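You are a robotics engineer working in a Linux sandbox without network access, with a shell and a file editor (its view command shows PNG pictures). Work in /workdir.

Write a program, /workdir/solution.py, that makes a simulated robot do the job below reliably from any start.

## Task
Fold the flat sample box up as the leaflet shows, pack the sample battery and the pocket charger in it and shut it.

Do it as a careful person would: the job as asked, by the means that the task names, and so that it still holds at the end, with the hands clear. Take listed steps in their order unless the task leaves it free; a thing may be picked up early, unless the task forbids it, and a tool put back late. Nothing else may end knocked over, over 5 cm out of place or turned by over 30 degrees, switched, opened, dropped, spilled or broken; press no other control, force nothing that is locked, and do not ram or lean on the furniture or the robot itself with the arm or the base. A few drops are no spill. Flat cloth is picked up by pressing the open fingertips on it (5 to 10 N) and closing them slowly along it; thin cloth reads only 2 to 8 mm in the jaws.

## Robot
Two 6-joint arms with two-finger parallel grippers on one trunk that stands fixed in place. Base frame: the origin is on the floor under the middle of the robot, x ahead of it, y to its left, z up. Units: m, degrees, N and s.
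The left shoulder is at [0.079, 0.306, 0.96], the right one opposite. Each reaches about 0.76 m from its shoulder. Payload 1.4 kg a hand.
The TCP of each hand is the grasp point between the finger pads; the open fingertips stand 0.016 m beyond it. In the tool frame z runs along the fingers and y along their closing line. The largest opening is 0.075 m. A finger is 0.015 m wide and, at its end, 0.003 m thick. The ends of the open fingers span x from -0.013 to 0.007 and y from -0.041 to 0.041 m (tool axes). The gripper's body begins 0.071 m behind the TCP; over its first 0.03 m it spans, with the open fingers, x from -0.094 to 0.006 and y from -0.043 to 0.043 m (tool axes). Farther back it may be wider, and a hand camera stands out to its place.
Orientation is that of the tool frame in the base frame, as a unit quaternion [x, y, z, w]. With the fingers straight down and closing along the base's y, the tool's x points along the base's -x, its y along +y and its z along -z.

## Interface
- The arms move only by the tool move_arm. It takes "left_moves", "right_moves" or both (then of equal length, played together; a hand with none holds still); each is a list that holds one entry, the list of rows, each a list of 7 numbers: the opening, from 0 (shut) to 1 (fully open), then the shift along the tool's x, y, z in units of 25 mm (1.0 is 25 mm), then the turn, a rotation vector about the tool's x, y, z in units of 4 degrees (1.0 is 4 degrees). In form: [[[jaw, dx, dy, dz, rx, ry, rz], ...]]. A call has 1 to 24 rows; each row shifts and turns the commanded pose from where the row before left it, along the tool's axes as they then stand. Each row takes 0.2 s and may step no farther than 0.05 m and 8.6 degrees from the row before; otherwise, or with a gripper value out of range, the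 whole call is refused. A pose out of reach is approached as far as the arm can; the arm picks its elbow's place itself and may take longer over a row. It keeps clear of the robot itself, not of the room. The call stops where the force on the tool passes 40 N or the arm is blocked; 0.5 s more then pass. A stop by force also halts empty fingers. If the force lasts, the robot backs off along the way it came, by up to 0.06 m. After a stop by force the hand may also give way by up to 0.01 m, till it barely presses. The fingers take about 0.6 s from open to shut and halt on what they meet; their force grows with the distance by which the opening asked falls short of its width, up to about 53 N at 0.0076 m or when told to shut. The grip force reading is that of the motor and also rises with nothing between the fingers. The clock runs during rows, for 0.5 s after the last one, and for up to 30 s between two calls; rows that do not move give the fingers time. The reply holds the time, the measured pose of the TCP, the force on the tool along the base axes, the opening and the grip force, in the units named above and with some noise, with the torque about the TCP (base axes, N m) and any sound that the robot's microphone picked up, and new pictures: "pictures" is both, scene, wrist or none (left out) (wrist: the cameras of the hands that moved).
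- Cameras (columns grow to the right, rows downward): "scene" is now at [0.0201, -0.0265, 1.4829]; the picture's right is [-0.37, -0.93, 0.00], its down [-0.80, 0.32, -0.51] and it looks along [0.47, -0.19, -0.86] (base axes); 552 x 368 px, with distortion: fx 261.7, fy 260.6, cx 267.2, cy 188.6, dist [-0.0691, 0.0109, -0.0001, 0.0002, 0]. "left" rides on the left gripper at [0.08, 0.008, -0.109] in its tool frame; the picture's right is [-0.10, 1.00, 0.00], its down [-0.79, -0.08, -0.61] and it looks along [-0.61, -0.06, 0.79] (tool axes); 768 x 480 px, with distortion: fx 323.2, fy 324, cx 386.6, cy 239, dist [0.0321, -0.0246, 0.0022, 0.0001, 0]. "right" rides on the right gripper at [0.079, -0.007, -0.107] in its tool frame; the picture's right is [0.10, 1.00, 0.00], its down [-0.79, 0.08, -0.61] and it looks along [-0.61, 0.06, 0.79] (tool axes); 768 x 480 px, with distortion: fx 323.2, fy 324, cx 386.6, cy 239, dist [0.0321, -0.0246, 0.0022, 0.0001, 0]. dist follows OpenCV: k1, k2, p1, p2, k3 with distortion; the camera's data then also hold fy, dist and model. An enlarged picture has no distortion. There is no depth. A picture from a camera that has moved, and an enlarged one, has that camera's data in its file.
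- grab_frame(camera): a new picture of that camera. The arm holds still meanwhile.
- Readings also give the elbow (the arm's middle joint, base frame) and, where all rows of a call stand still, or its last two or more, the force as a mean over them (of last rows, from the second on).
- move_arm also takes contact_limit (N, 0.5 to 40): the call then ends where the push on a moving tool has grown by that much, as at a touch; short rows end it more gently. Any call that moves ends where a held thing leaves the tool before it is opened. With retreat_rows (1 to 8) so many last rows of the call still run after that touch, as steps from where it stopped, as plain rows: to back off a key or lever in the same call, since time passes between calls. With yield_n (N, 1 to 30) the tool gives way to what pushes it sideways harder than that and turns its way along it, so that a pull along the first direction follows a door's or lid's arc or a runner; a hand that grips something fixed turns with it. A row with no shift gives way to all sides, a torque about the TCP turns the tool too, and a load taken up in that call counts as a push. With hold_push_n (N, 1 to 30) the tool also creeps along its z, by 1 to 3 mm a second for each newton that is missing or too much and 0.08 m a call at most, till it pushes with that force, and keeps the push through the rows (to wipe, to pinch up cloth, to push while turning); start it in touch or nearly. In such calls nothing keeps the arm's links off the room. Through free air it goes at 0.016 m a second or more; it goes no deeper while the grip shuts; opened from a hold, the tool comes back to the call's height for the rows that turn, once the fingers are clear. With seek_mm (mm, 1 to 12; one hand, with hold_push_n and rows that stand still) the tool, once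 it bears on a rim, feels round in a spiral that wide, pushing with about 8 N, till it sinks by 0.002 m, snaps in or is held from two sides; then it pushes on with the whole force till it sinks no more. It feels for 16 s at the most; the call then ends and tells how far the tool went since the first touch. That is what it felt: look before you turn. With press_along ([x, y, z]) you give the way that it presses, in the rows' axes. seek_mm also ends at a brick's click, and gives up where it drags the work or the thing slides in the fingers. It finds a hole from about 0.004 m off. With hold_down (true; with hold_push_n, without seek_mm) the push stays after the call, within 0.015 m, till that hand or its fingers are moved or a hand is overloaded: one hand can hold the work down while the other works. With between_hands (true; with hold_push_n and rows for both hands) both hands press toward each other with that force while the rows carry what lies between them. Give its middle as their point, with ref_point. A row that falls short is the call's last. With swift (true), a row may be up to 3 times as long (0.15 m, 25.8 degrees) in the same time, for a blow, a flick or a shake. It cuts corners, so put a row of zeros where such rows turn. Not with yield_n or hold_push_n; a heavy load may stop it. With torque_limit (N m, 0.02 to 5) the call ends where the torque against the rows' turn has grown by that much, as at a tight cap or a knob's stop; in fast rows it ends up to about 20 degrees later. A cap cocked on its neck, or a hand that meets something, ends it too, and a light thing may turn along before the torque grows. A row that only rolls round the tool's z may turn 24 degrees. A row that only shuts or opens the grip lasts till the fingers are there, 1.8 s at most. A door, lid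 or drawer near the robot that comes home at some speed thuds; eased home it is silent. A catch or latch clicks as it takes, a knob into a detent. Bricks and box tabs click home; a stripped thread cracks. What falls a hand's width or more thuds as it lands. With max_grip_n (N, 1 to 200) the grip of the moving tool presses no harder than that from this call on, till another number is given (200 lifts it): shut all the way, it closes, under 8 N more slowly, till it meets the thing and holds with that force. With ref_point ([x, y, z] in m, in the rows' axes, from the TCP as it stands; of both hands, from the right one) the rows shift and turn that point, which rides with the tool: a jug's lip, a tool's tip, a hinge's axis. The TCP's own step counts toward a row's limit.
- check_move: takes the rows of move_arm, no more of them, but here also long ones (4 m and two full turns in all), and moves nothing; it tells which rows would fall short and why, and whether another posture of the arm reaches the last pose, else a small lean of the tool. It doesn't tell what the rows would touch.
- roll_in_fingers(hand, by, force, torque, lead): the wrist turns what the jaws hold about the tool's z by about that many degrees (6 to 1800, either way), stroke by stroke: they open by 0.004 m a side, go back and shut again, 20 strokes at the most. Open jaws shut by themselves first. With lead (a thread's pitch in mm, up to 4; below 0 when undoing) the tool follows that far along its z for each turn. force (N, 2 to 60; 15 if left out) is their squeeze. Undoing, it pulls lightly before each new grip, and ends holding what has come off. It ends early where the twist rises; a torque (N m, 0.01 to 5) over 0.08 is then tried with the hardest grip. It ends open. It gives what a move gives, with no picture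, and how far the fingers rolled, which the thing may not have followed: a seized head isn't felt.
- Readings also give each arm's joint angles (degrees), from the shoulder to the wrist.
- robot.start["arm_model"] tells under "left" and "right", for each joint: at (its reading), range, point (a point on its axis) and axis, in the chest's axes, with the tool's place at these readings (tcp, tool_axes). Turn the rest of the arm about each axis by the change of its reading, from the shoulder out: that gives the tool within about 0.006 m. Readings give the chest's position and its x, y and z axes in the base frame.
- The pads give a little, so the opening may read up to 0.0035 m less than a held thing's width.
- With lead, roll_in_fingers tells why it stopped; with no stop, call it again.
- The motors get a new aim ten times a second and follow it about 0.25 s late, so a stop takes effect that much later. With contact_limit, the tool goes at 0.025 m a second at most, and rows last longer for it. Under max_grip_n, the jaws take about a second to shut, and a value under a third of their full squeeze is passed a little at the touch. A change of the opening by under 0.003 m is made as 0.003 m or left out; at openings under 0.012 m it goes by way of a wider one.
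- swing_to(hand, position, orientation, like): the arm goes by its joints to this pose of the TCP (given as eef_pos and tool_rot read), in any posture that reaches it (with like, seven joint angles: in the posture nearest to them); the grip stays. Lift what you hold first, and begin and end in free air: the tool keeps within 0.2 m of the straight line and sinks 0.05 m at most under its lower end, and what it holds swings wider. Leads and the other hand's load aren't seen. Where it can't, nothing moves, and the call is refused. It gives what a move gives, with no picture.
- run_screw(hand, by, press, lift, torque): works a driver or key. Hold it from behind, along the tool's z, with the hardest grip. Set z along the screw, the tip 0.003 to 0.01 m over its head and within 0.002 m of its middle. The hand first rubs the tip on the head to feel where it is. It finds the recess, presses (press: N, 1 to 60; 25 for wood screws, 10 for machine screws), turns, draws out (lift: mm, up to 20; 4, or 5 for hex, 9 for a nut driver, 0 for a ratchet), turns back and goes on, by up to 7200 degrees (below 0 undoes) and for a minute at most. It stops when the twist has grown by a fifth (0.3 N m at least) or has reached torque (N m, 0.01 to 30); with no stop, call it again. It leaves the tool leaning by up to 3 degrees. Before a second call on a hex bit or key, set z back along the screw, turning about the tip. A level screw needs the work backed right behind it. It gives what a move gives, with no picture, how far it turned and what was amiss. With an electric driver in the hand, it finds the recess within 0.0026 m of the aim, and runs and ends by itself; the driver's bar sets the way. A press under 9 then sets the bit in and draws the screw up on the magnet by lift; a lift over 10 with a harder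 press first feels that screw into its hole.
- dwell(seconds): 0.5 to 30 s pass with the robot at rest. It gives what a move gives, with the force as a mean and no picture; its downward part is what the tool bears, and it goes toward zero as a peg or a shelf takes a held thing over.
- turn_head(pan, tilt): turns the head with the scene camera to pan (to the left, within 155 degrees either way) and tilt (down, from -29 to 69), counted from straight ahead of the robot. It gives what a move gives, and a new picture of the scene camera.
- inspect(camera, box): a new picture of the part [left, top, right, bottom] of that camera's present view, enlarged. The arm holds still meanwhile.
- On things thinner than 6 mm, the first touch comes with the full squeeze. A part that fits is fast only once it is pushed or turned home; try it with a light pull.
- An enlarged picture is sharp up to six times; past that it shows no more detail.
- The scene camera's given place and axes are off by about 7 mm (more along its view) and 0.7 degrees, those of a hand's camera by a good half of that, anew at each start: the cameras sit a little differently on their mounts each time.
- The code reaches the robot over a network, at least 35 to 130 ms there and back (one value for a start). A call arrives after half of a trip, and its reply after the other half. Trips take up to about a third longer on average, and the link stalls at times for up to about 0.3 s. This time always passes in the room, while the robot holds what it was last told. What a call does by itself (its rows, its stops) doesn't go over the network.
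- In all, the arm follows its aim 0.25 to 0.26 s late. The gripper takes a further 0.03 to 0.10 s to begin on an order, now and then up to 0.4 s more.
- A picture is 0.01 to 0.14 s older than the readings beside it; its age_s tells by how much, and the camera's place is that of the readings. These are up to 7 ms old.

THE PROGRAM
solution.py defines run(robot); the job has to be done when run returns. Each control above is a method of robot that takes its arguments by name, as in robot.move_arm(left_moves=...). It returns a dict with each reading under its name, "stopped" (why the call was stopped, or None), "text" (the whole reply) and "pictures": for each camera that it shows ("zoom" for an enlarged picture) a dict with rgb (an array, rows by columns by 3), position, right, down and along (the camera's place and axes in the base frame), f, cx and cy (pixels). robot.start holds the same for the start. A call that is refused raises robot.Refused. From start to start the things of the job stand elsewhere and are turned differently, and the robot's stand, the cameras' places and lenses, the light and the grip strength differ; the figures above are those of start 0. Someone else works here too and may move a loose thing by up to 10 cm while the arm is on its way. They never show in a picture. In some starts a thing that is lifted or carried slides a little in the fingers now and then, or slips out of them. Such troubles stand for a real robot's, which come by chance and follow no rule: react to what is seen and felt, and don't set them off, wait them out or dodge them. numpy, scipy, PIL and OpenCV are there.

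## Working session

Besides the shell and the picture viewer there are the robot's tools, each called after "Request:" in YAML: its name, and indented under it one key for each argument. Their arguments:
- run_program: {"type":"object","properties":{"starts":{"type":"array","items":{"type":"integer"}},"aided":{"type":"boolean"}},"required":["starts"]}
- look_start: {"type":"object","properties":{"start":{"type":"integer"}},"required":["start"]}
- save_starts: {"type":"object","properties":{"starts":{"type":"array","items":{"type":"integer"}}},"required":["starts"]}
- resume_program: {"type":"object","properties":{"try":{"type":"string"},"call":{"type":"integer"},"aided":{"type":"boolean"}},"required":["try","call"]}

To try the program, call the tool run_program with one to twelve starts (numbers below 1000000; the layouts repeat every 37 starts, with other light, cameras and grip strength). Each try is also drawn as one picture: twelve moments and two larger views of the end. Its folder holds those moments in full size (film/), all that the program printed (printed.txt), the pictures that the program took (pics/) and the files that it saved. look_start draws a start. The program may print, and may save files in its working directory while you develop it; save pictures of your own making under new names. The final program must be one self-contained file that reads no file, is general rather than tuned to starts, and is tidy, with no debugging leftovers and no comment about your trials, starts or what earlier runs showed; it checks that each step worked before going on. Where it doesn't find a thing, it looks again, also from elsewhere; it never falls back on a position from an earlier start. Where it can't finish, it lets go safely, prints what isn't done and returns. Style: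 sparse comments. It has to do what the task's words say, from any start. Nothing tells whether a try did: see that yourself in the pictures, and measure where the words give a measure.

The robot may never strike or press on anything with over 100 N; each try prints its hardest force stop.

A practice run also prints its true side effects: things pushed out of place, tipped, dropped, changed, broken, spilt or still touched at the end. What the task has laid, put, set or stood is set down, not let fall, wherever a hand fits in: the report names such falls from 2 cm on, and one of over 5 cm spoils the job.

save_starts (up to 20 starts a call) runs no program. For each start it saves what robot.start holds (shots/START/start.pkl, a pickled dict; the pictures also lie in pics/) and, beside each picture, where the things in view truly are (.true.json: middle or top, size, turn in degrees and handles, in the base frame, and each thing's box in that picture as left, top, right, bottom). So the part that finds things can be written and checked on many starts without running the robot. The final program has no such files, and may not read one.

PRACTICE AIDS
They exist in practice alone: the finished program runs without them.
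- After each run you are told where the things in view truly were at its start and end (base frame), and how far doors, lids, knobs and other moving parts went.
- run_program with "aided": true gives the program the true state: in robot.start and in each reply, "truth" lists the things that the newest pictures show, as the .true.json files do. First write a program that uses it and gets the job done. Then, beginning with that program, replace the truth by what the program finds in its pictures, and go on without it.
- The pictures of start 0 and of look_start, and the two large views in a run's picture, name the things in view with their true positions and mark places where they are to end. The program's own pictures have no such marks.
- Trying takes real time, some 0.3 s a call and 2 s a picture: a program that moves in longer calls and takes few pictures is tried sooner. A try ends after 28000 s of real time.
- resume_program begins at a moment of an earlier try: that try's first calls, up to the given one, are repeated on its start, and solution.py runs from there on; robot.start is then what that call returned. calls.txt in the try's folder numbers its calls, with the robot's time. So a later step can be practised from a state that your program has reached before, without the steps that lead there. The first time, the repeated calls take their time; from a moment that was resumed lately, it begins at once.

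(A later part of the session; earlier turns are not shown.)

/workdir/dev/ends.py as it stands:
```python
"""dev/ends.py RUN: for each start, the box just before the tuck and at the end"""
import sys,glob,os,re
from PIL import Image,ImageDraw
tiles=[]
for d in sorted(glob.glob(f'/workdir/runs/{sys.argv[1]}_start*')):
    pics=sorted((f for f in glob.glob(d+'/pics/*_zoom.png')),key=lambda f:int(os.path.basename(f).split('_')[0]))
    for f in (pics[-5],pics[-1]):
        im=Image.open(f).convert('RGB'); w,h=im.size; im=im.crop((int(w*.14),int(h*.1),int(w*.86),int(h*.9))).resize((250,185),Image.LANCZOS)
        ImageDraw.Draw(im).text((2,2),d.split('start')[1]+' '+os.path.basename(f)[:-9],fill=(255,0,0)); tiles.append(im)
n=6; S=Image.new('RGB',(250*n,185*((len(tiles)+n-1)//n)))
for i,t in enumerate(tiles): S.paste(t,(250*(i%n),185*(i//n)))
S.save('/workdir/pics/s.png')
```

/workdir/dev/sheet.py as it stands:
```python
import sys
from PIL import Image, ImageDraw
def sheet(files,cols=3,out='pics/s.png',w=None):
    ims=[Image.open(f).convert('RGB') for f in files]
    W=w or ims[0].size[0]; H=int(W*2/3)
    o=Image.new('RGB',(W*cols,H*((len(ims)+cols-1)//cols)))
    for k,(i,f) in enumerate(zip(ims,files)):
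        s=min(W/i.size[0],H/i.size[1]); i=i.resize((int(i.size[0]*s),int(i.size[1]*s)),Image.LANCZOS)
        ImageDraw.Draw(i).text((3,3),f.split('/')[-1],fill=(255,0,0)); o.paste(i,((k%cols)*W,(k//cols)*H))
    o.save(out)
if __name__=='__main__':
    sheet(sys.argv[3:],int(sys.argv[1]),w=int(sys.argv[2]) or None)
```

View /workdir/pics/s.png

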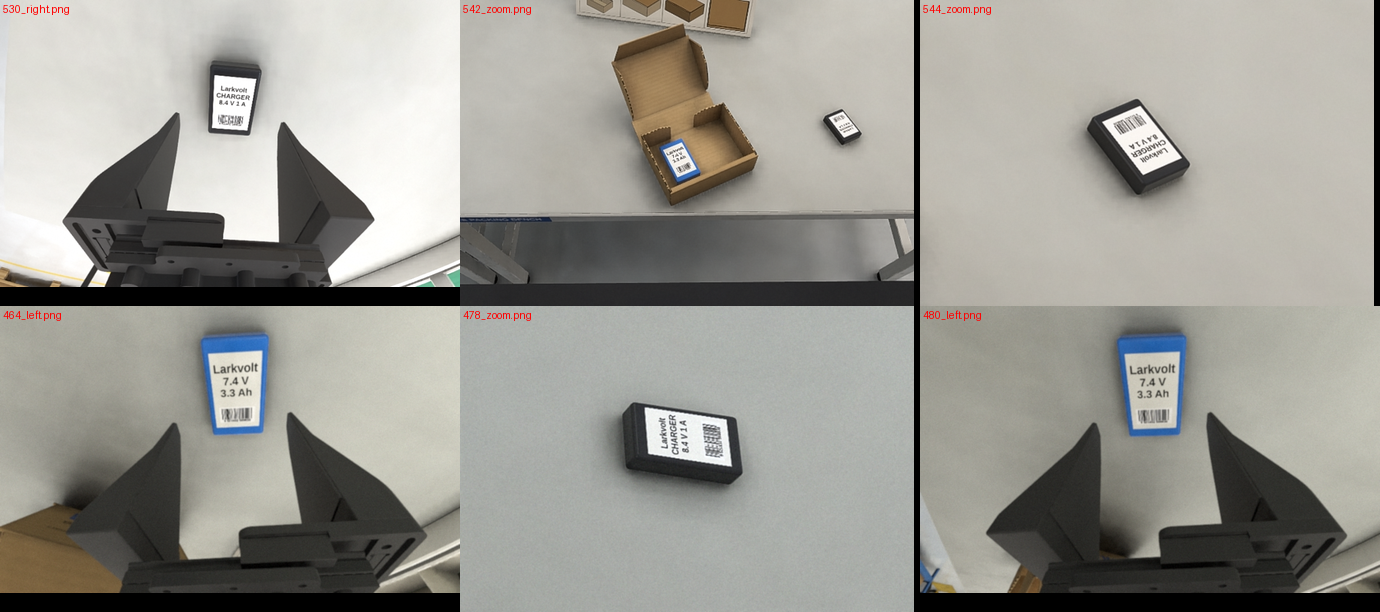

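Request:
run_program:
  starts: [678,679,680,681,682,683,684,685,686,687,688,689]

```text
start 678: the program ran to its end; ended at 1210 s after 507 calls; force stops 0; side effects: none; picture: runs/112_start678/film.png
truly, at the start (base frame, m): flat sample box middle [0.411, 0.025, 0.741], turned -22.0 degrees; sample battery middle [0.464, 0.4, 0.748], turned 93.0 degrees; flat sample box inside top [0.412, 0.027, 0.743], turned -22.0 degrees; pocket charger middle [0.379, -0.251, 0.749], turned 23.0 degrees; flat sample box left front ear middle [0.27, -0.018, 0.741], turned to -0.0 degrees (shut 90.0, open 0.0); flat sample box wall top middle [0.364, -0.094, 0.741], turned to -0.0 degrees (shut 90.0, open 0.0); flat sample box inner wall middle [0.352, -0.123, 0.741], turned to -0.0 degrees (shut 90.0, open 0.0); flat sample box front wall middle [0.376, -0.064, 0.741], turned to -0.0 degrees (shut 90.0, open 0.0); flat sample box left side middle [0.304, 0.068, 0.741], turned to -0.0 degrees (shut 90.0, open 0.0); flat sample box right front ear middle [0.484, -0.104, 0.741], turned to -0.0 degrees (shut 90.0, open 0.0); flat sample box left back ear middle [0.338, 0.154, 0.741], turned to 0.0 degrees (shut 90.0, open 0.0); flat sample box back wall middle [0.447, 0.114, 0.741], turned to -0.0 degrees (shut 90.0, open 0.0); flat sample box right side middle [0.519, -0.018, 0.741], turned to -0.0 degrees (shut 90.0, open 0.0); flat sample box left lid wing middle [0.386, 0.239, 0.741], turned to 0.0 degrees (shut 90.0, open 0.0); flat sample box right back ear middle [0.553, 0.068, 0.741], turned to 0.0 degrees (shut 90.0, open 0.0); flat sample box lid flap middle [0.512, 0.278, 0.741], turned to -0.0 degrees (shut 90.0, open 0.0)
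truly, at the end (base frame, m): flat sample box middle [0.397, -0.051, 0.741], turned 0.0 degrees; sample battery middle [0.365, -0.048, 0.751], turned 180.0 degrees; flat sample box wall top middle [0.398, -0.114, 0.8], turned to 83.8 degrees (shut 90.0, open 0.0); flat sample box front wall middle [0.398, -0.118, 0.771], turned to 89.6 degrees (shut 90.0, open 0.0)
truly, parts that move: flat sample box left front ear turns from 90 (shut) to 0 (open) degrees: -0 at the start, -3 to 150.1 on the way, 89.6 at the end; flat sample box wall top turns from 90 (shut) to 0 (open) degrees: -0 at the start, -0.1 to 97.4 on the way, 83.8 at the end; flat sample box inner wall turns from 90 (shut) to 0 (open) degrees: -0 at the start, -0 to 96.4 on the way, 95.7 at the end; flat sample box front wall turns from 90 (shut) to 0 (open) degrees: -0 at the start, -0 to 91.4 on the way, 89.6 at the end; flat sample box left side turns from 90 (shut) to 0 (open) degrees: -0 at the start, -0 to 135.5 on the way, 90.4 at the end; flat sample box right front ear turns from 90 (shut) to 0 (open) degrees: -0 at the start, -3.7 to 149.2 on the way, 89.6 at the end; flat sample box left back ear turns from 90 (shut) to 0 (open) degrees: 0 at the start, -3 to 151.9 on the way, 89.5 at the end; flat sample box back wall turns from 90 (shut) to 0 (open) degrees: -0 at the start, -1 to 90.4 on the way, 87.8 at the end
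The box is folded, packed and shut.

start 679: the program ran to its end; ended at 1077 s after 467 calls; force stops 0; side effects: none; picture: runs/112_start679/film.png
truly, at the start (base frame, m): flat sample box middle [0.362, -0.061, 0.741], turned 8.0 degrees; sample battery middle [0.445, 0.313, 0.748], turned -149.0 degrees; flat sample box inside top [0.362, -0.06, 0.743], turned 8.0 degrees; pocket charger middle [0.402, -0.354, 0.749], turned -152.0 degrees; flat sample box left lid wing middle [0.233, 0.111, 0.741], turned to 0.0 degrees (shut 90.0, open 0.0); flat sample box left back ear middle [0.235, 0.013, 0.741], turned to 0.0 degrees (shut 90.0, open 0.0); flat sample box back wall middle [0.349, 0.033, 0.741], turned to -0.0 degrees (shut 90.0, open 0.0); flat sample box lid middle [0.335, 0.123, 0.741], turned to -0.0 degrees (shut 90.0, open 0.0); flat sample box left side middle [0.248, -0.078, 0.741], turned to -0.0 degrees (shut 90.0, open 0.0); flat sample box lid flap middle [0.323, 0.208, 0.741], turned to -0.0 degrees (shut 90.0, open 0.0); flat sample box right lid wing middle [0.437, 0.141, 0.741], turned to 0.0 degrees (shut 90.0, open 0.0); flat sample box right back ear middle [0.463, 0.047, 0.741], turned to 0.0 degrees (shut 90.0, open 0.0); flat sample box left front ear middle [0.262, -0.17, 0.741], turned to -0.0 degrees (shut 90.0, open 0.0); flat sample box right side middle [0.477, -0.044, 0.741], turned to -0.0 degrees (shut 90.0, open 0.0); flat sample box front wall middle [0.376, -0.156, 0.741], turned to -0.0 degrees (shut 90.0, open 0.0); flat sample box wall top middle [0.381, -0.188, 0.741], turned to -0.0 degrees (shut 90.0, open 0.0)
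truly, at the end (base frame, m): flat sample box middle [0.414, -0.036, 0.741], turned 0.0 degrees; sample battery middle [0.379, -0.03, 0.751], turned 180.0 degrees; flat sample box wall top middle [0.414, -0.1, 0.8], turned to 83.5 degrees (shut 90.0, open 0.0)
truly, parts that move: flat sample box left lid wing turns from 90 (shut) to 0 (open) degrees: 0 at the start, 0 to 151.2 on the way, 89.5 at the end; flat sample box left back ear turns from 90 (shut) to 0 (open) degrees: 0 at the start, -12.5 to 150.7 on the way, 89.5 at the end; flat sample box back wall turns from 90 (shut) to 0 (open) degrees: -0 at the start, -0.9 to 90.4 on the way, 87.8 at the end; flat sample box lid turns from 90 (shut) to 0 (open) degrees: -0 at the start, -0.1 to 91.9 on the way, 91.9 at the end; flat sample box left side turns from 90 (shut) to 0 (open) degrees: -0 at the start, -0 to 140.8 on the way, 90 at the end; flat sample box lid flap turns from 90 (shut) to 0 (open) degrees: -0 at the start, -16.7 to 111.5 on the way, 87 at the end; flat sample box right lid wing turns from 90 (shut) to 0 (open) degrees: 0 at the start, 0 to 150.3 on the way, 88.8 at the end; flat sample box right back ear turns from 90 (shut) to 0 (open) degrees: 0 at the start, 0 to 142 on the way, 89.4 at the end
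Hitch: stopped in row 4 (left hand): the held thing left the tool; the commanded pose is now the measured one
The box is folded, packed and shut.

start 680: the program ran to its end; ended at 1294 s after 524 calls; force stops 0; side effects: none; picture: runs/112_start680/film.png
truly, at the start (base frame, m): flat sample box middle [0.519, -0.069, 0.741], turned 21.0 degrees; sample battery middle [0.531, 0.257, 0.748], turned -15.0 degrees; flat sample box inside top [0.518, -0.067, 0.743], turned 21.0 degrees; pocket charger middle [0.487, -0.346, 0.749], turned -147.0 degrees; flat sample box left front ear middle [0.444, -0.196, 0.741], turned to -0.0 degrees (shut 90.0, open 0.0); flat sample box left side middle [0.411, -0.11, 0.741], turned to -0.0 degrees (shut 90.0, open 0.0); flat sample box left back ear middle [0.378, -0.023, 0.741], turned to 0.0 degrees (shut 90.0, open 0.0); flat sample box front wall middle [0.553, -0.158, 0.741], turned to -0.0 degrees (shut 90.0, open 0.0); flat sample box wall top middle [0.565, -0.188, 0.741], turned to -0.0 degrees (shut 90.0, open 0.0); flat sample box inner wall middle [0.576, -0.218, 0.741], turned to -0.0 degrees (shut 90.0, open 0.0); flat sample box lid flap middle [0.421, 0.186, 0.741], turned to -0.0 degrees (shut 90.0, open 0.0); flat sample box back wall middle [0.484, 0.021, 0.741], turned to -0.0 degrees (shut 90.0, open 0.0); flat sample box left lid wing middle [0.354, 0.071, 0.741], turned to 0.0 degrees (shut 90.0, open 0.0); flat sample box lid middle [0.452, 0.105, 0.741], turned to -0.0 degrees (shut 90.0, open 0.0); flat sample box right front ear middle [0.66, -0.114, 0.741], turned to -0.0 degrees (shut 90.0, open 0.0); flat sample box right side middle [0.627, -0.027, 0.741], turned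 to -0.0 degrees (shut 90.0, open 0.0)
truly, at the end (base frame, m): sample battery middle [0.37, -0.039, 0.751], turned -179.0 degrees
truly, parts that move: flat sample box left front ear turns from 90 (shut) to 0 (open) degrees: -0 at the start, -4.7 to 150.9 on the way, 89.6 at the end; flat sample box left side turns from 90 (shut) to 0 (open) degrees: -0 at the start, -1.3 to 137 on the way, 91.3 at the end; flat sample box left back ear turns from 90 (shut) to 0 (open) degrees: 0 at the start, -4.7 to 150.9 on the way, 89.5 at the end; flat sample box front wall turns from 90 (shut) to 0 (open) degrees: -0 at the start, -0 to 90.7 on the way, 89.6 at the end; flat sample box wall top turns from 90 (shut) to 0 (open) degrees: -0 at the start, -0.1 to 96.5 on the way, 85.6 at the end; flat sample box inner wall turns from 90 (shut) to 0 (open) degrees: -0 at the start, -0 to 96.2 on the way, 94.3 at the end; flat sample box lid flap turns from 90 (shut) to 0 (open) degrees: -0 at the start, -13.1 to 112.6 on the way, 87.2 at the end; flat sample box back wall turns from 90 (shut) to 0 (open) degrees: -0 at the start, -0.8 to 90.4 on the way, 87.8 at the end
The box is folded, packed and shut.

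start 681: the program ran to its end; ended at 1104 s after 464 calls; force stops 0; side effects: none; picture: runs/112_start681/film.png
truly, at the start (base frame, m): flat sample box middle [0.437, -0.067, 0.741], turned -24.0 degrees; sample battery middle [0.47, 0.257, 0.748], turned -19.0 degrees; flat sample box inside top [0.438, -0.066, 0.743], turned -24.0 degrees; pocket charger middle [0.494, -0.391, 0.749], turned -145.0 degrees; flat sample box left back ear middle [0.37, 0.065, 0.741], turned to 0.0 degrees (shut 90.0, open 0.0); flat sample box left side middle [0.332, -0.019, 0.741], turned to -0.0 degrees (shut 90.0, open 0.0); flat sample box left lid wing middle [0.421, 0.148, 0.741], turned to 0.0 degrees (shut 90.0, open 0.0); flat sample box back wall middle [0.477, 0.02, 0.741], turned to -0.0 degrees (shut 90.0, open 0.0); flat sample box lid middle [0.514, 0.102, 0.741], turned to -0.0 degrees (shut 90.0, open 0.0); flat sample box left front ear middle [0.294, -0.104, 0.741], turned to -0.0 degrees (shut 90.0, open 0.0); flat sample box lid flap middle [0.55, 0.181, 0.741], turned to -0.0 degrees (shut 90.0, open 0.0); flat sample box front wall middle [0.397, -0.154, 0.741], turned to -0.0 degrees (shut 90.0, open 0.0); flat sample box wall top middle [0.384, -0.184, 0.741], turned to -0.0 degrees (shut 90.0, open 0.0); flat sample box right back ear middle [0.581, -0.031, 0.741], turned to 0.0 degrees (shut 90.0, open 0.0); flat sample box right lid wing middle [0.609, 0.063, 0.741], turned to 0.0 degrees (shut 90.0, open 0.0); flat sample box right side middle [0.542, -0.115, 0.741], turned to -0.0 degrees (shut 90.0, open 0.0)
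truly, at the end (base frame, m): flat sample box middle [0.419, -0.056, 0.741], turned -5.0 degrees; sample battery middle [0.382, -0.049, 0.751], turned -4.0 degrees
truly, parts that move: flat sample box left back ear turns from 90 (shut) to 0 (open) degrees: 0 at the start, -6.1 to 151 on the way, 89.5 at the end; flat sample box left side turns from 90 (shut) to 0 (open) degrees: -0 at the start, -0 to 137.3 on the way, 89.6 at the end; flat sample box left lid wing turns from 90 (shut) to 0 (open) degrees: 0 at the start, 0 to 150.5 on the way, 89.1 at the end; flat sample box back wall turns from 90 (shut) to 0 (open) degrees: -0 at the start, -0.1 to 90.4 on the way, 87.8 at the end; flat sample box lid turns from 90 (shut) to 0 (open) degrees: -0 at the start, -0 to 92.1 on the way, 92.1 at the end; flat sample box left front ear turns from 90 (shut) to 0 (open) degrees: -0 at the start, -6.1 to 150.1 on the way, 89.6 at the end; flat sample box lid flap turns from 90 (shut) to 0 (open) degrees: -0 at the start, -14.9 to 111.6 on the way, 87.4 at the end; flat sample box front wall turns from 90 (shut) to 0 (open) degrees: -0 at the start, -0 to 90.9 on the way, 89.6 at the end
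The box is folded, packed and shut.

start 682: the program ran to its end; ended at 1214 s after 515 calls; force stops 0; side effects: none; picture: runs/112_start682/film.png
truly, at the start (base frame, m): flat sample box middle [0.505, -0.073, 0.741], turned 156.0 degrees; sample battery middle [0.464, 0.258, 0.748], turned 159.0 degrees; flat sample box inside top [0.504, -0.074, 0.743], turned 156.0 degrees; pocket charger middle [0.4, -0.449, 0.749], turned 22.0 degrees; flat sample box right lid wing middle [0.333, -0.203, 0.741], turned to 0.0 degrees (shut 90.0, open 0.0); flat sample box right back ear middle [0.361, -0.11, 0.741], turned to 0.0 degrees (shut 90.0, open 0.0); flat sample box lid middle [0.428, -0.242, 0.741], turned to -0.0 degrees (shut 90.0, open 0.0); flat sample box back wall middle [0.465, -0.16, 0.741], turned to -0.0 degrees (shut 90.0, open 0.0); flat sample box lid flap middle [0.393, -0.321, 0.741], turned to -0.0 degrees (shut 90.0, open 0.0); flat sample box right side middle [0.399, -0.025, 0.741], turned to -0.0 degrees (shut 90.0, open 0.0); flat sample box right front ear middle [0.438, 0.059, 0.741], turned to -0.0 degrees (shut 90.0, open 0.0); flat sample box left lid wing middle [0.521, -0.288, 0.741], turned to 0.0 degrees (shut 90.0, open 0.0); flat sample box left back ear middle [0.572, -0.205, 0.741], turned to 0.0 degrees (shut 90.0, open 0.0); flat sample box front wall middle [0.544, 0.015, 0.741], turned to -0.0 degrees (shut 90.0, open 0.0); flat sample box wall top middle [0.557, 0.044, 0.741], turned to -0.0 degrees (shut 90.0, open 0.0); flat sample box inner wall middle [0.571, 0.073, 0.741], turned to -0.0 degrees (shut 90.0, open 0.0)
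truly, at the end (base frame, m): flat sample box middle [0.413, 0.051, 0.741], turned -179.0 degrees; sample battery middle [0.377, 0.045, 0.751], turned -179.0 degrees; flat sample box wall top middle [0.411, 0.114, 0.8], turned to 86.1 degrees (shut 90.0, open 0.0); flat sample box front wall middle [0.411, 0.118, 0.771], turned to 89.6 degrees (shut 90.0, open 0.0)
truly, parts that move: flat sample box right lid wing turns from 90 (shut) to 0 (open) degrees: 0 at the start, 0 to 151 on the way, 89.4 at the end; flat sample box right back ear turns from 90 (shut) to 0 (open) degrees: 0 at the start, -4.5 to 150.6 on the way, 89.5 at the end; flat sample box lid turns from 90 (shut) to 0 (open) degrees: -0 at the start, -0 to 92.2 on the way, 92.2 at the end; flat sample box back wall turns from 90 (shut) to 0 (open) degrees: -0 at the start, -0.5 to 90.4 on the way, 87.8 at the end; flat sample box lid flap turns from 90 (shut) to 0 (open) degrees: -0 at the start, -16 to 114.3 on the way, 86.5 at the end; flat sample box right side turns from 90 (shut) to 0 (open) degrees: -0 at the start, -0 to 136.2 on the way, 90.3 at the end; flat sample box right front ear turns from 90 (shut) to 0 (open) degrees: -0 at the start, -4.5 to 150.1 on the way, 89.6 at the end; flat sample box left lid wing turns from 90 (shut) to 0 (open) degrees: 0 at the start, 0 to 150.5 on the way, 89.3 at the end
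The box is folded, packed and shut.

start 683: the program ran to its end; ended at 1282 s after 540 calls; force stops 0; side effects: none; picture: runs/112_start683/film.png
truly, at the start (base frame, m): flat sample box middle [0.475, -0.108, 0.741], turned -2.0 degrees; sample battery middle [0.578, 0.344, 0.748], turned 70.0 degrees; flat sample box inside top [0.476, -0.106, 0.743], turned -2.0 degrees; pocket charger middle [0.712, -0.331, 0.749], turned -13.0 degrees; flat sample box left front ear middle [0.357, -0.197, 0.741], turned to -0.0 degrees (shut 90.0, open 0.0); flat sample box inner wall middle [0.47, -0.268, 0.741], turned to -0.0 degrees (shut 90.0, open 0.0); flat sample box lid flap middle [0.484, 0.164, 0.741], turned to -0.0 degrees (shut 90.0, open 0.0); flat sample box wall top middle [0.471, -0.236, 0.741], turned to -0.0 degrees (shut 90.0, open 0.0); flat sample box left lid wing middle [0.378, 0.084, 0.741], turned to 0.0 degrees (shut 90.0, open 0.0); flat sample box front wall middle [0.472, -0.204, 0.741], turned to -0.0 degrees (shut 90.0, open 0.0)
truly, at the end (base frame, m): flat sample box middle [0.402, -0.063, 0.741], turned 0.0 degrees; sample battery middle [0.367, -0.057, 0.751], turned -180.0 degrees; flat sample box wall top middle [0.403, -0.127, 0.8], turned to 84.8 degrees (shut 90.0, open 0.0)
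truly, parts that move: flat sample box left front ear turns from 90 (shut) to 0 (open) degrees: -0 at the start, -2.9 to 151 on the way, 89.6 at the end; flat sample box inner wall turns from 90 (shut) to 0 (open) degrees: -0 at the start, -0 to 106.2 on the way, 95.6 at the end; flat sample box lid flap turns from 90 (shut) to 0 (open) degrees: -0 at the start, -16.2 to 110.6 on the way, 86.7 at the end; flat sample box wall top turns from 90 (shut) to 0 (open) degrees: -0 at the start, -0.1 to 96.4 on the way, 84.8 at the end; flat sample box left lid wing turns from 90 (shut) to 0 (open) degrees: 0 at the start, 0 to 150.8 on the way, 89.3 at the end; flat sample box front wall turns from 90 (shut) to 0 (open) degrees: -0 at the start, -0 to 91.1 on the way, 89.6 at the end; flat sample box lid turns from 90 (shut) to 0 (open) degrees: -0 at the start, -0.1 to 92 on the way, 92 at the end; flat sample box back wall turns from 90 (shut) to 0 (open) degrees: -0 at the start, -0.7 to 90.4 on the way, 87.8 at the end
The box is folded, packed and shut.

start 684: the program ran to its end; ended at 1103 s after 470 calls; force stops 0; side effects: none; picture: runs/112_start684/film.png
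truly, at the start (base frame, m): flat sample box middle [0.35, -0.115, 0.741], turned 14.0 degrees; sample battery middle [0.406, 0.219, 0.748], turned 178.0 degrees; flat sample box inside top [0.35, -0.114, 0.743], turned 14.0 degrees; pocket charger middle [0.305, -0.402, 0.749], turned -52.0 degrees; flat sample box lid middle [0.305, 0.065, 0.741], turned to -0.0 degrees (shut 90.0, open 0.0); flat sample box left lid wing middle [0.204, 0.043, 0.741], turned to 0.0 degrees (shut 90.0, open 0.0); flat sample box back wall middle [0.327, -0.022, 0.741], turned to -0.0 degrees (shut 90.0, open 0.0); flat sample box lid flap middle [0.285, 0.149, 0.741], turned to -0.0 degrees (shut 90.0, open 0.0); flat sample box left back ear middle [0.216, -0.053, 0.741], turned to 0.0 degrees (shut 90.0, open 0.0); flat sample box right lid wing middle [0.405, 0.093, 0.741], turned to 0.0 degrees (shut 90.0, open 0.0); flat sample box right back ear middle [0.44, 0.002, 0.741], turned to 0.0 degrees (shut 90.0, open 0.0); flat sample box left side middle [0.238, -0.143, 0.741], turned to -0.0 degrees (shut 90.0, open 0.0); flat sample box inner wall middle [0.389, -0.271, 0.741], turned to -0.0 degrees (shut 90.0, open 0.0); flat sample box wall top middle [0.381, -0.24, 0.741], turned to -0.0 degrees (shut 90.0, open 0.0); flat sample box front wall middle [0.373, -0.208, 0.741], turned to -0.0 degrees (shut 90.0, open 0.0); flat sample box left front ear middle [0.261, -0.233, 0.741], turned to -0.0 degrees (shut 90.0, open 0.0)
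truly, at the end (base frame, m): flat sample box middle [0.391, -0.059, 0.741], turned -1.0 degrees; sample battery middle [0.357, -0.056, 0.751], turned 178.0 degrees; flat sample box wall top middle [0.391, -0.122, 0.8], turned to 85.3 degrees (shut 90.0, open 0.0)
truly, parts that move: flat sample box lid turns from 90 (shut) to 0 (open) degrees: -0 at the start, -0 to 92 on the way, 92 at the end; flat sample box left lid wing turns from 90 (shut) to 0 (open) degrees: 0 at the start, 0 to 150.8 on the way, 89.3 at the end; flat sample box back wall turns from 90 (shut) to 0 (open) degrees: -0 at the start, -1 to 90.4 on the way, 87.8 at the end; flat sample box lid flap turns from 90 (shut) to 0 (open) degrees: -0 at the start, -15.3 to 112.6 on the way, 87.5 at the end; flat sample box left back ear turns from 90 (shut) to 0 (open) degrees: 0 at the start, -4.4 to 151 on the way, 89.6 at the end; flat sample box right lid wing turns from 90 (shut) to 0 (open) degrees: 0 at the start, 0 to 150.8 on the way, 89.2 at the end; flat sample box right back ear turns from 90 (shut) to 0 (open) degrees: 0 at the start, 0 to 146.9 on the way, 89.4 at the end; flat sample box left side turns from 90 (shut) to 0 (open) degrees: -0 at the start, -0 to 136.1 on the way, 89.3 at the end
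The box is folded, packed and shut.

start 685: the program ran to its end; ended at 1382 s after 591 calls; force stops 0; side effects: none; picture: runs/112_start685/film.png
truly, at the start (base frame, m): flat sample box middle [0.51, 0.026, 0.741], turned 24.0 degrees; sample battery middle [0.551, 0.309, 0.748], turned -118.0 degrees; flat sample box inside top [0.51, 0.028, 0.743], turned 24.0 degrees; pocket charger middle [0.405, -0.255, 0.749], turned 142.0 degrees; flat sample box left front ear middle [0.442, -0.105, 0.741], turned to -0.0 degrees (shut 90.0, open 0.0); flat sample box left side middle [0.405, -0.021, 0.741], turned to -0.0 degrees (shut 90.0, open 0.0); flat sample box left back ear middle [0.367, 0.064, 0.741], turned to 0.0 degrees (shut 90.0, open 0.0); flat sample box front wall middle [0.549, -0.061, 0.741], turned to -0.0 degrees (shut 90.0, open 0.0); flat sample box wall top middle [0.562, -0.091, 0.741], turned to -0.0 degrees (shut 90.0, open 0.0); flat sample box inner wall middle [0.575, -0.12, 0.741], turned to -0.0 degrees (shut 90.0, open 0.0); flat sample box left lid wing middle [0.339, 0.157, 0.741], turned to 0.0 degrees (shut 90.0, open 0.0); flat sample box back wall middle [0.472, 0.114, 0.741], turned to -0.0 degrees (shut 90.0, open 0.0); flat sample box lid flap middle [0.4, 0.275, 0.741], turned to -0.0 degrees (shut 90.0, open 0.0); flat sample box lid middle [0.435, 0.197, 0.741], turned to -0.0 degrees (shut 90.0, open 0.0); flat sample box right front ear middle [0.653, -0.012, 0.741], turned to -0.0 degrees (shut 90.0, open 0.0); flat sample box right side middle [0.616, 0.073, 0.741], turned to -0.0 degrees (shut 90.0, open 0.0)
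truly, at the end (base frame, m): flat sample box middle [0.402, -0.045, 0.741], turned -1.0 degrees; sample battery middle [0.365, -0.047, 0.751], turned 179.0 degrees; flat sample box wall top middle [0.402, -0.108, 0.8], turned to 82.3 degrees (shut 90.0, open 0.0)
truly, parts that move: flat sample box left front ear turns from 90 (shut) to 0 (open) degrees: -0 at the start, -11.9 to 150.3 on the way, 89.6 at the end; flat sample box left side turns from 90 (shut) to 0 (open) degrees: -0 at the start, -0 to 140.5 on the way, 89.2 at the end; flat sample box left back ear turns from 90 (shut) to 0 (open) degrees: 0 at the start, -11.8 to 151.1 on the way, 89.6 at the end; flat sample box front wall turns from 90 (shut) to 0 (open) degrees: -0 at the start, -0 to 90.9 on the way, 89.6 at the end; flat sample box wall top turns from 90 (shut) to 0 (open) degrees: -0 at the start, -0.1 to 96.9 on the way, 82.3 at the end; flat sample box inner wall turns from 90 (shut) to 0 (open) degrees: -0 at the start, -0 to 99.7 on the way, 97 at the end; flat sample box left lid wing turns from 90 (shut) to 0 (open) degrees: 0 at the start, 0 to 150.6 on the way, 89.4 at the end; flat sample box back wall turns from 90 (shut) to 0 (open) degrees: -0 at the start, -1 to 90.4 on the way, 87.8 at the end
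Hitch: stopped in row 1 (left hand): the held thing left the tool; the commanded pose is now the measured one
The box is folded, packed and shut.

start 686: the program ran to its end; ended at 1207 s after 514 calls; force stops 0; side effects: none; picture: runs/112_start686/film.png
truly, at the start (base frame, m): flat sample box middle [0.387, -0.089, 0.741], turned -163.0 degrees; sample battery middle [0.453, 0.185, 0.748], turned -111.0 degrees; flat sample box inside top [0.387, -0.091, 0.743], turned -163.0 degrees; pocket charger middle [0.43, -0.448, 0.749], turned 77.0 degrees; flat sample box inner wall middle [0.34, 0.064, 0.741], turned to -0.0 degrees (shut 90.0, open 0.0); flat sample box wall top middle [0.349, 0.033, 0.741], turned to -0.0 degrees (shut 90.0, open 0.0); flat sample box right front ear middle [0.249, -0.035, 0.741], turned to -0.0 degrees (shut 90.0, open 0.0); flat sample box front wall middle [0.359, 0.002, 0.741], turned to -0.0 degrees (shut 90.0, open 0.0); flat sample box right back ear middle [0.304, -0.212, 0.741], turned to 0.0 degrees (shut 90.0, open 0.0); flat sample box right side middle [0.276, -0.123, 0.741], turned to -0.0 degrees (shut 90.0, open 0.0); flat sample box back wall middle [0.415, -0.181, 0.741], turned to -0.0 degrees (shut 90.0, open 0.0); flat sample box right lid wing middle [0.344, -0.301, 0.741], turned to 0.0 degrees (shut 90.0, open 0.0); flat sample box left front ear middle [0.47, 0.033, 0.741], turned to -0.0 degrees (shut 90.0, open 0.0); flat sample box lid middle [0.441, -0.267, 0.741], turned to -0.0 degrees (shut 90.0, open 0.0); flat sample box left side middle [0.497, -0.055, 0.741], turned to -0.0 degrees (shut 90.0, open 0.0); flat sample box left back ear middle [0.524, -0.144, 0.741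], turned to 0.0 degrees (shut 90.0, open 0.0)
truly, at the end (base frame, m): flat sample box middle [0.414, 0.045, 0.741], turned -179.0 degrees; sample battery middle [0.381, 0.041, 0.751], turned -180.0 degrees; flat sample box wall top middle [0.413, 0.108, 0.8], turned to 84.7 degrees (shut 90.0, open 0.0); flat sample box front wall middle [0.413, 0.112, 0.771], turned to 89.6 degrees (shut 90.0, open 0.0)
truly, parts that move: flat sample box inner wall turns from 90 (shut) to 0 (open) degrees: -0 at the start, -0 to 96.5 on the way, 94.9 at the end; flat sample box wall top turns from 90 (shut) to 0 (open) degrees: -0 at the start, -0 to 95.1 on the way, 84.7 at the end; flat sample box right front ear turns from 90 (shut) to 0 (open) degrees: -0 at the start, -8.1 to 150.9 on the way, 89.6 at the end; flat sample box front wall turns from 90 (shut) to 0 (open) degrees: -0 at the start, -0 to 91.1 on the way, 89.6 at the end; flat sample box right back ear turns from 90 (shut) to 0 (open) degrees: 0 at the start, -8.1 to 150.5 on the way, 89.5 at the end; flat sample box right side turns from 90 (shut) to 0 (open) degrees: -0 at the start, -0 to 138.3 on the way, 90.2 at the end; flat sample box back wall turns from 90 (shut) to 0 (open) degrees: -0 at the start, -0.1 to 90.4 on the way, 87.8 at the end; flat sample box right lid wing turns from 90 (shut) to 0 (open) degrees: 0 at the start, 0 to 151.1 on the way, 89 at the end
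The box is folded, packed and shut.

start 687: the program ran to its end; ended at 1207 s after 503 calls; force stops 0; side effects: none; picture: runs/112_start687/film.png
truly, at the start (base frame, m): flat sample box middle [0.44, -0.18, 0.741], turned 22.0 degrees; sample battery middle [0.442, 0.374, 0.748], turned 180.0 degrees; flat sample box inside top [0.44, -0.178, 0.743], turned 22.0 degrees; pocket charger middle [0.528, -0.472, 0.749], turned -120.0 degrees; flat sample box left front ear middle [0.367, -0.308, 0.741], turned to -0.0 degrees (shut 90.0, open 0.0); flat sample box inner wall middle [0.499, -0.329, 0.741], turned to -0.0 degrees (shut 90.0, open 0.0); flat sample box wall top middle [0.487, -0.299, 0.741], turned to -0.0 degrees (shut 90.0, open 0.0); flat sample box lid flap middle [0.34, 0.073, 0.741], turned to -0.0 degrees (shut 90.0, open 0.0); flat sample box left side middle [0.333, -0.222, 0.741], turned to -0.0 degrees (shut 90.0, open 0.0); flat sample box front wall middle [0.475, -0.269, 0.741], turned to -0.0 degrees (shut 90.0, open 0.0)
truly, at the end (base frame, m): flat sample box middle [0.41, -0.073, 0.741], turned -2.0 degrees; sample battery middle [0.373, -0.071, 0.751], turned -2.0 degrees; flat sample box wall top middle [0.408, -0.137, 0.8], turned to 82.8 degrees (shut 90.0, open 0.0)
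truly, parts that move: flat sample box left front ear turns from 90 (shut) to 0 (open) degrees: -0 at the start, -12.8 to 150.5 on the way, 89.6 at the end; flat sample box inner wall turns from 90 (shut) to 0 (open) degrees: -0 at the start, -0 to 99.5 on the way, 96.8 at the end; flat sample box wall top turns from 90 (shut) to 0 (open) degrees: -0 at the start, -0.1 to 96.9 on the way, 82.8 at the end; flat sample box lid flap turns from 90 (shut) to 0 (open) degrees: -0 at the start, -15.8 to 110.8 on the way, 87.6 at the end; flat sample box left side turns from 90 (shut) to 0 (open) degrees: -0 at the start, -0 to 141 on the way, 90.1 at the end; flat sample box front wall turns from 90 (shut) to 0 (open) degrees: -0 at the start, -0 to 91.3 on the way, 89.6 at the end; flat sample box left back ear turns from 90 (shut) to 0 (open) degrees: 0 at the start, -12.8 to 150.1 on the way, 89.5 at the end; flat sample box lid turns from 90 (shut) to 0 (open) degrees: -0 at the start, -0 to 91.8 on the way, 91.8 at the end
The box is folded, packed and shut.

start 688: the program ran to its end; ended at 1232 s after 525 calls; force stops 0; side effects: none; picture: runs/112_start688/film.png
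truly, at the start (base frame, m): flat sample box middle [0.448, -0.084, 0.741], turned 11.0 degrees; sample battery middle [0.532, 0.323, 0.748], turned 139.0 degrees; flat sample box inside top [0.448, -0.082, 0.743], turned 11.0 degrees; pocket charger middle [0.334, -0.377, 0.749], turned 157.0 degrees; flat sample box left front ear middle [0.353, -0.197, 0.741], turned to -0.0 degrees (shut 90.0, open 0.0); flat sample box left lid wing middle [0.31, 0.082, 0.741], turned to 0.0 degrees (shut 90.0, open 0.0); flat sample box left side middle [0.335, -0.106, 0.741], turned to -0.0 degrees (shut 90.0, open 0.0); flat sample box lid middle [0.412, 0.099, 0.741], turned to -0.0 degrees (shut 90.0, open 0.0); flat sample box lid flap middle [0.395, 0.183, 0.741], turned to -0.0 degrees (shut 90.0, open 0.0); flat sample box left back ear middle [0.317, -0.016, 0.741], turned to 0.0 degrees (shut 90.0, open 0.0); flat sample box front wall middle [0.467, -0.177, 0.741], turned to -0.0 degrees (shut 90.0, open 0.0); flat sample box wall top middle [0.474, -0.209, 0.741], turned to -0.0 degrees (shut 90.0, open 0.0); flat sample box inner wall middle [0.48, -0.24, 0.741], turned to -0.0 degrees (shut 90.0, open 0.0); flat sample box back wall middle [0.429, 0.01, 0.741], turned to -0.0 degrees (shut 90.0, open 0.0); flat sample box right lid wing middle [0.512, 0.123, 0.741], turned to 0.0 degrees (shut 90.0, open 0.0); flat sample box right back ear middle [0.543, 0.03, 0.741], turned to 0.0 degrees (shut 90.0, open 0.0)
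truly, at the end (base frame, m): flat sample box middle [0.405, -0.062, 0.741], turned -1.0 degrees; sample battery middle [0.367, -0.051, 0.751], turned 178.0 degrees; flat sample box wall top middle [0.404, -0.126, 0.8], turned to 89.1 degrees (shut 90.0, open 0.0)
truly, parts that move: flat sample box left front ear turns from 90 (shut) to 0 (open) degrees: -0 at the start, -5.2 to 150.7 on the way, 89.6 at the end; flat sample box left lid wing turns from 90 (shut) to 0 (open) degrees: 0 at the start, 0 to 149.9 on the way, 88.4 at the end; flat sample box left side turns from 90 (shut) to 0 (open) degrees: -0 at the start, -0 to 136.4 on the way, 89.7 at the end; flat sample box lid turns from 90 (shut) to 0 (open) degrees: -0 at the start, -0 to 92.3 on the way, 92.3 at the end; flat sample box lid flap turns from 90 (shut) to 0 (open) degrees: -0 at the start, -14.5 to 110.1 on the way, 87.5 at the end; flat sample box left back ear turns from 90 (shut) to 0 (open) degrees: 0 at the start, -5.2 to 151.3 on the way, 89.5 at the end; flat sample box front wall turns from 90 (shut) to 0 (open) degrees: -0 at the start, -0 to 90.8 on the way, 89.5 at the end; flat sample box wall top turns from 90 (shut) to 0 (open) degrees: -0 at the start, -0.1 to 96.8 on the way, 89.1 at the end
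Hitch: row 1 (row 1: the arm can't take that pose from this posture; short by 0.0 m and 4.0 degrees)
The box is folded, packed and shut.

start 689: the program ran to its end; ended at 1113 s after 466 calls; force stops 0; side effects: none; picture: runs/112_start689/film.png
truly, at the start (base frame, m): flat sample box middle [0.394, 0.098, 0.741], turned -165.0 degrees; sample battery middle [0.506, 0.33, 0.748], turned -130.0 degrees; flat sample box inside top [0.395, 0.097, 0.743], turned -165.0 degrees; pocket charger middle [0.546, -0.236, 0.749], turned -167.0 degrees; flat sample box inner wall middle [0.354, 0.253, 0.741], turned to -0.0 degrees (shut 90.0, open 0.0); flat sample box wall top middle [0.362, 0.222, 0.741], turned to -0.0 degrees (shut 90.0, open 0.0); flat sample box front wall middle [0.37, 0.191, 0.741], turned to -0.0 degrees (shut 90.0, open 0.0); flat sample box right front ear middle [0.259, 0.159, 0.741], turned to -0.0 degrees (shut 90.0, open 0.0); flat sample box left front ear middle [0.483, 0.217, 0.741], turned to -0.0 degrees (shut 90.0, open 0.0); flat sample box right side middle [0.282, 0.069, 0.741], turned to -0.0 degrees (shut 90.0, open 0.0); flat sample box left side middle [0.506, 0.127, 0.741], turned to -0.0 degrees (shut 90.0, open 0.0); flat sample box back wall middle [0.418, 0.006, 0.741], turned to -0.0 degrees (shut 90.0, open 0.0); flat sample box lid flap middle [0.463, -0.165, 0.741], turned to -0.0 degrees (shut 90.0, open 0.0); flat sample box right lid wing middle [0.342, -0.111, 0.741], turned to 0.0 degrees (shut 90.0, open 0.0); flat sample box right back ear middle [0.306, -0.02, 0.741], turned to 0.0 degrees (shut 90.0, open 0.0); flat sample box left back ear middle [0.529, 0.038, 0.741], turned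 to 0.0 degrees (shut 90.0, open 0.0)
truly, at the end (base frame, m): flat sample box middle [0.385, 0.058, 0.741], turned -180.0 degrees; sample battery middle [0.349, 0.052, 0.751], turned 180.0 degrees; flat sample box wall top middle [0.385, 0.121, 0.8], turned to 84.5 degrees (shut 90.0, open 0.0)
truly, parts that move: flat sample box inner wall turns from 90 (shut) to 0 (open) degrees: -0 at the start, -0 to 96.6 on the way, 95.4 at the end; flat sample box wall top turns from 90 (shut) to 0 (open) degrees: -0 at the start, -0.1 to 96.8 on the way, 84.5 at the end; flat sample box front wall turns from 90 (shut) to 0 (open) degrees: -0 at the start, -0 to 91 on the way, 89.6 at the end; flat sample box right front ear turns from 90 (shut) to 0 (open) degrees: -0 at the start, -3.4 to 150.9 on the way, 89.6 at the end; flat sample box left front ear turns from 90 (shut) to 0 (open) degrees: -0 at the start, -2.9 to 151.3 on the way, 89.6 at the end; flat sample box right side turns from 90 (shut) to 0 (open) degrees: -0 at the start, -0 to 135.7 on the way, 89.3 at the end; flat sample box left side turns from 90 (shut) to 0 (open) degrees: -0 at the start, -0 to 136 on the way, 89.5 at the end; flat sample box back wall turns from 90 (shut) to 0 (open) degrees: -0 at the start, -0.1 to 90.4 on the way, 87.8 at the end
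The box is folded, packed and shut.
```

```bash
cd /workdir && python3 dev/ends.py 112 && for s in 679 685 688; do echo -n "$s: "; grep "swing_to\|grab_frame" runs/112_start$s/calls.txt | tail -7 | awk '{printf "%s:%s:%s ", $1,$2,substr($4,1,4)}'; echo; done
```

```text
679: 123:224.0:grab 235:495.8:grab 392:921.9:grab 400:935.0:swin 401:935.9:swin 408:943.2:grab 423:970.2:grab 
685: 103:183.0:grab 106:187.6:grab 503:1207.0:grab 516:1222.9:swin 517:1223.7:swin 524:1230.6:grab 548:1280.6:grab 
688: 87:143.4:grab 90:147.5:grab 143:272.6:grab 319:701.2:swin 320:702.0:swin 460:1085.0:grab 475:1108.3:grab 
```

View /workdir/pics/s.png

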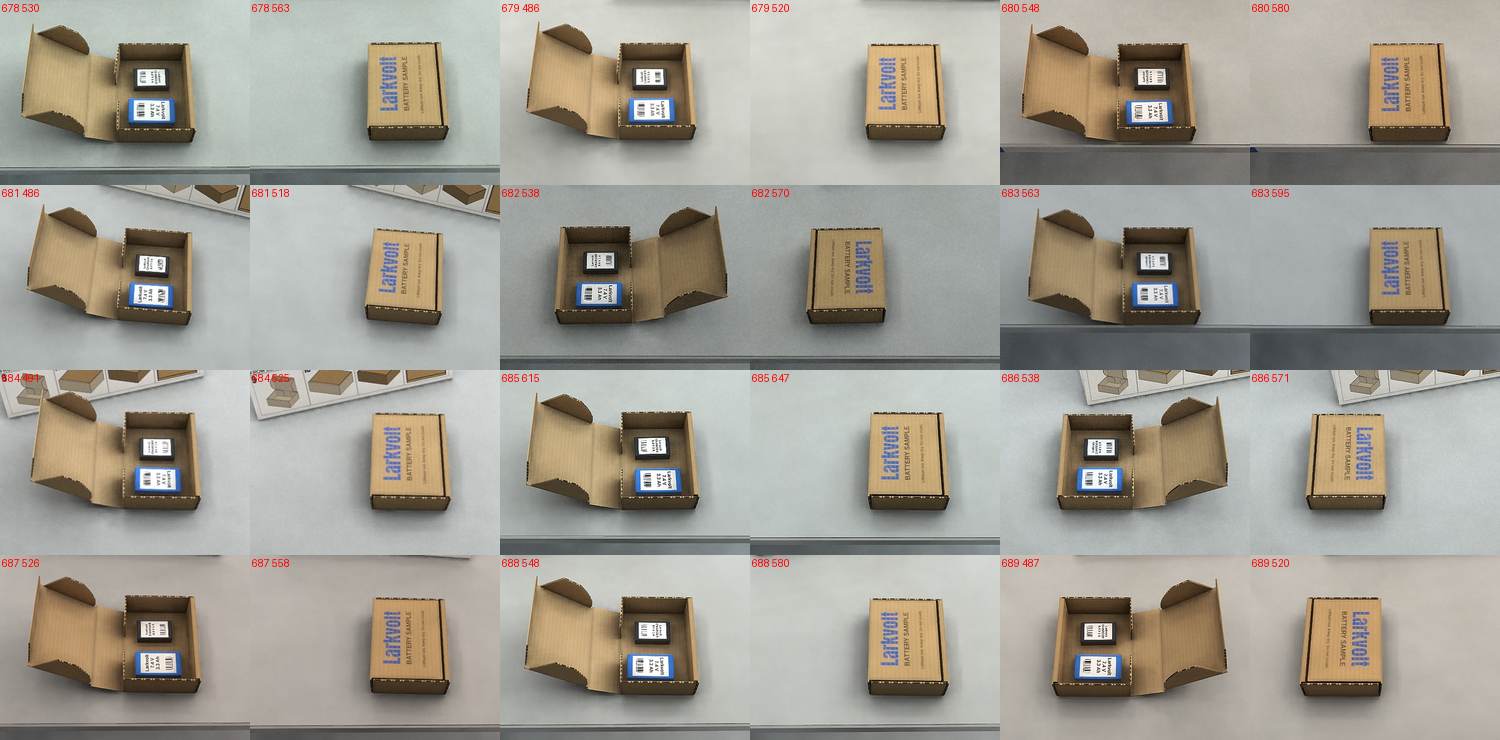

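Request:
run_program:
  starts: [702]

```text
start 702: the program ran to its end; ended at 1236 s after 519 calls; force stops 0; side effects: none; picture: runs/113_start702/film.png
truly, at the start (base frame, m): flat sample box middle [0.405, -0.103, 0.741], turned 179.0 degrees; sample battery middle [0.456, 0.156, 0.748], turned -108.0 degrees; flat sample box inside top [0.405, -0.105, 0.743], turned 179.0 degrees; pocket charger middle [0.458, -0.457, 0.749], turned -115.0 degrees; flat sample box right front ear middle [0.291, -0.008, 0.741], turned to -0.0 degrees (shut 90.0, open 0.0); flat sample box right side middle [0.289, -0.101, 0.741], turned to -0.0 degrees (shut 90.0, open 0.0); flat sample box wall top middle [0.407, 0.025, 0.741], turned to -0.0 degrees (shut 90.0, open 0.0); flat sample box inner wall middle [0.408, 0.057, 0.741], turned to -0.0 degrees (shut 90.0, open 0.0); flat sample box front wall middle [0.407, -0.008, 0.741], turned to -0.0 degrees (shut 90.0, open 0.0); flat sample box right back ear middle [0.287, -0.194, 0.741], turned to 0.0 degrees (shut 90.0, open 0.0); flat sample box right lid wing middle [0.298, -0.291, 0.741], turned to 0.0 degrees (shut 90.0, open 0.0); flat sample box back wall middle [0.403, -0.199, 0.741], turned to -0.0 degrees (shut 90.0, open 0.0); flat sample box lid middle [0.401, -0.29, 0.741], turned to -0.0 degrees (shut 90.0, open 0.0); flat sample box lid flap middle [0.399, -0.375, 0.741], turned to -0.0 degrees (shut 90.0, open 0.0); flat sample box left lid wing middle [0.504, -0.295, 0.741], turned to 0.0 degrees (shut 90.0, open 0.0); flat sample box left back ear middle [0.518, -0.198, 0.741], turned to 0.0 degrees (shut 90.0, open 0.0)
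truly, at the end (base frame, m): flat sample box middle [0.391, 0.056, 0.741], turned 179.0 degrees; sample battery middle [0.356, 0.055, 0.751], turned 179.0 degrees; flat sample box wall top middle [0.393, 0.119, 0.8], turned to 85.2 degrees (shut 90.0, open 0.0)
truly, parts that move: flat sample box right front ear turns from 90 (shut) to 0 (open) degrees: -0 at the start, -2.6 to 150.7 on the way, 89.6 at the end; flat sample box right side turns from 90 (shut) to 0 (open) degrees: -0 at the start, -0 to 135 on the way, 89.3 at the end; flat sample box wall top turns from 90 (shut) to 0 (open) degrees: -0 at the start, -0.1 to 97 on the way, 85.2 at the end; flat sample box inner wall turns from 90 (shut) to 0 (open) degrees: -0 at the start, -0 to 96.7 on the way, 94.2 at the end; flat sample box front wall turns from 90 (shut) to 0 (open) degrees: -0 at the start, -0 to 91.1 on the way, 89.5 at the end; flat sample box right back ear turns from 90 (shut) to 0 (open) degrees: 0 at the start, -2.6 to 151.3 on the way, 89.6 at the end; flat sample box right lid wing turns from 90 (shut) to 0 (open) degrees: 0 at the start, 0 to 150.2 on the way, 89 at the end; flat sample box back wall turns from 90 (shut) to 0 (open) degrees: -0 at the start, -0.6 to 90.4 on the way, 87.8 at the end
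The box is folded, packed and shut.
```

```bash
cd /workdir && cat > /tmp/p.py <<'EOF'
import sys,glob,os,re
sys.path.insert(0,'/workdir/dev')
from sheet import sheet
def pics_of(run):
    d=glob.glob('/workdir/runs/'+run)[0]
    calls=[int(l.split()[0]) for l in open(d+'/calls.txt') if re.search('inspect|grab_frame|turn_head',l)]
    pics=sorted((f for f in glob.glob(d+'/pics/*.png') if not os.path.basename(f).startswith('000')),key=lambda f:int(os.path.basename(f).split('_')[0]))
    return dict(zip(calls,pics))
fs=[]
for run,c in (('112_start679',401),('112_start685',517)):
    m=pics_of(run); fs.append(m[min(k for k in m if k>c)])
p=list(pics_of('*_start702').values()); fs+=[p[-5],p[-1]]
sheet(fs,4,w=360)
EOF
python3 /tmp/p.py; md5sum solution.py; grep -n "^import\|^from" solution.py | tr '\n' ' '; echo; grep -n "#" solution.py | cut -c1-130; grep -n -i "truth\|trial\|debug\|open(\|pickle\|print(" solution.py | cut -c1-130; tail -42 solution.py
```

```text
3dea65706b01ee75b294f72e450b07a0  solution.py
2:import collections 3:import contextlib 4:import copy 5:import functools 6:import itertools 8:import cv2 9:import numpy as np 10:from scipy.ndimage import map_coordinates 11:from scipy.spatial import cKDTree 12:from scipy.spatial.transform import Rotation 
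17:CHEST = np.array([0.166, 0, 0.868])  # a point on its upper front edge
20:PINCH = 0.005  # the share of it that holds card firmly
22:BENT = 0.55  # radians; with a straighter elbow the arm does not come to rest
25:DOUBT = np.diag([.015, .012, .012, .04, .04, .03, .013, .013, .006]) ** 2  # of an arm's error
99:# The hand and forearm as balls (x, y, z, radius in mm), each set in its own link's frame.
143:        self.error = np.zeros(9)  # six joint offsets and a shift of the whole arm
488:CARD = 0.0015  # half the card's thickness
676:APEX = vec(0.0059, 0, 0.0144)  # where the fingertips' outline peaks in a hand camera's picture
906:            standing = len(group) == 1 and box[group[0]] > 76  # edge-on, its lean hardly shows
986:        last = max(xs[score >= 0.13], default=xs[0])  # the chest may hide the edge
1003:        self.pressed = set()  # the creases that have been bent all the way and held there
1035:        picture.clear[320:, 192:576] = 0  # the gripper's body
1368:        for pose, pull in zip(landing[1:], pulls[1:]):  # one by one, so that each comes to rest
1521:    # The hand's other finger brings the near side upright before the wall wraps its ear.
1528:    # Rocking the pinch lifts the tabs over the floor; rocking it back sinks them in their slots.
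1754:    seen = cell.spot(item, arm, 0.16) or item  # the box may hide it from the hand's camera
1845:    if cell.box['back wall'] > 60:  # the lid is in the way of the grip that moves the box
131:    """Kinematics of one arm, with the learnt difference between its readings and the truth."""
1823:        least = min(Rehearsal(cell, place, trial).least for trial in (action, try_hold))
1852:        trial = Rehearsal(cell, cell.box.place, rehearse)
1853:        if afresh or trial.least < 0.01 - tolerance and tolerance < 1:
1855:            if afresh or better.least > trial.least + tolerance - 0.002:
1856:                trial, afresh = better, False
1857:        place = trial.box.place
1858:        swept = np.concatenate(trial.swept + [box.cloud() for box in between(cell.box, place, 4)])
2000:Step = collections.namedtuple('Step', 'name done action trial creases')
2018:    def calibration(count, trial):
2020:                    lambda _: cell.calibrate(count), trial, ())
2023:        def trial(rehearsal):
2028:                    trial, ())
2066:            print('Hitch:', hitch)
2084:                if step.trial:
2085:                    arrange(cell, step.trial, afresh=tries[step.action] in (3, 5, 7))
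2101:    print(f'Not done: {", ".join(undone)}.' if undone else 'The box is folded, packed and shut.')
    """Runs the action and parks the arms; after a hitch it lets go first."""
    for _ in range(3):
        try:
            action()
            return cell.park()
        except (Hitch, ArithmeticError, LookupError, ValueError, cv2.error) as hitch:
            print('Hitch:', hitch)
            cell.let_go()
            action = cell.reset_commands


def work(cell):
    """Takes the first step of each stage that is not done; gives the steps that are left."""
    stages = plan(cell)
    while stages:
        tries = collections.Counter()
        while not stages[0][-1].done():
            undone = [step for step in stages[0] if not step.done()]
            step = undone[0]
            tries[step.action] += 1
            if tries[step.action] > 8:
                return list(dict.fromkeys(step.name for step in sum(stages[1:], undone)))

            def act():
                if step.trial:
                    arrange(cell, step.trial, afresh=tries[step.action] in (3, 5, 7))
                step.action(cell)

            attempt(cell, act)
            attempt(cell, lambda: cell.see(step.creases))
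        stages.pop(0)
    return []


def run(robot):
    cell = Cell(robot)
    attempt(cell, cell.reset_commands)
    for _ in range(3):
        if cell.table is None:
            attempt(cell, cell.survey)
    undone = work(cell) if cell.table else ['all of the job']
    print(f'Not done: {", ".join(undone)}.' if undone else 'The box is folded, packed and shut.')
```

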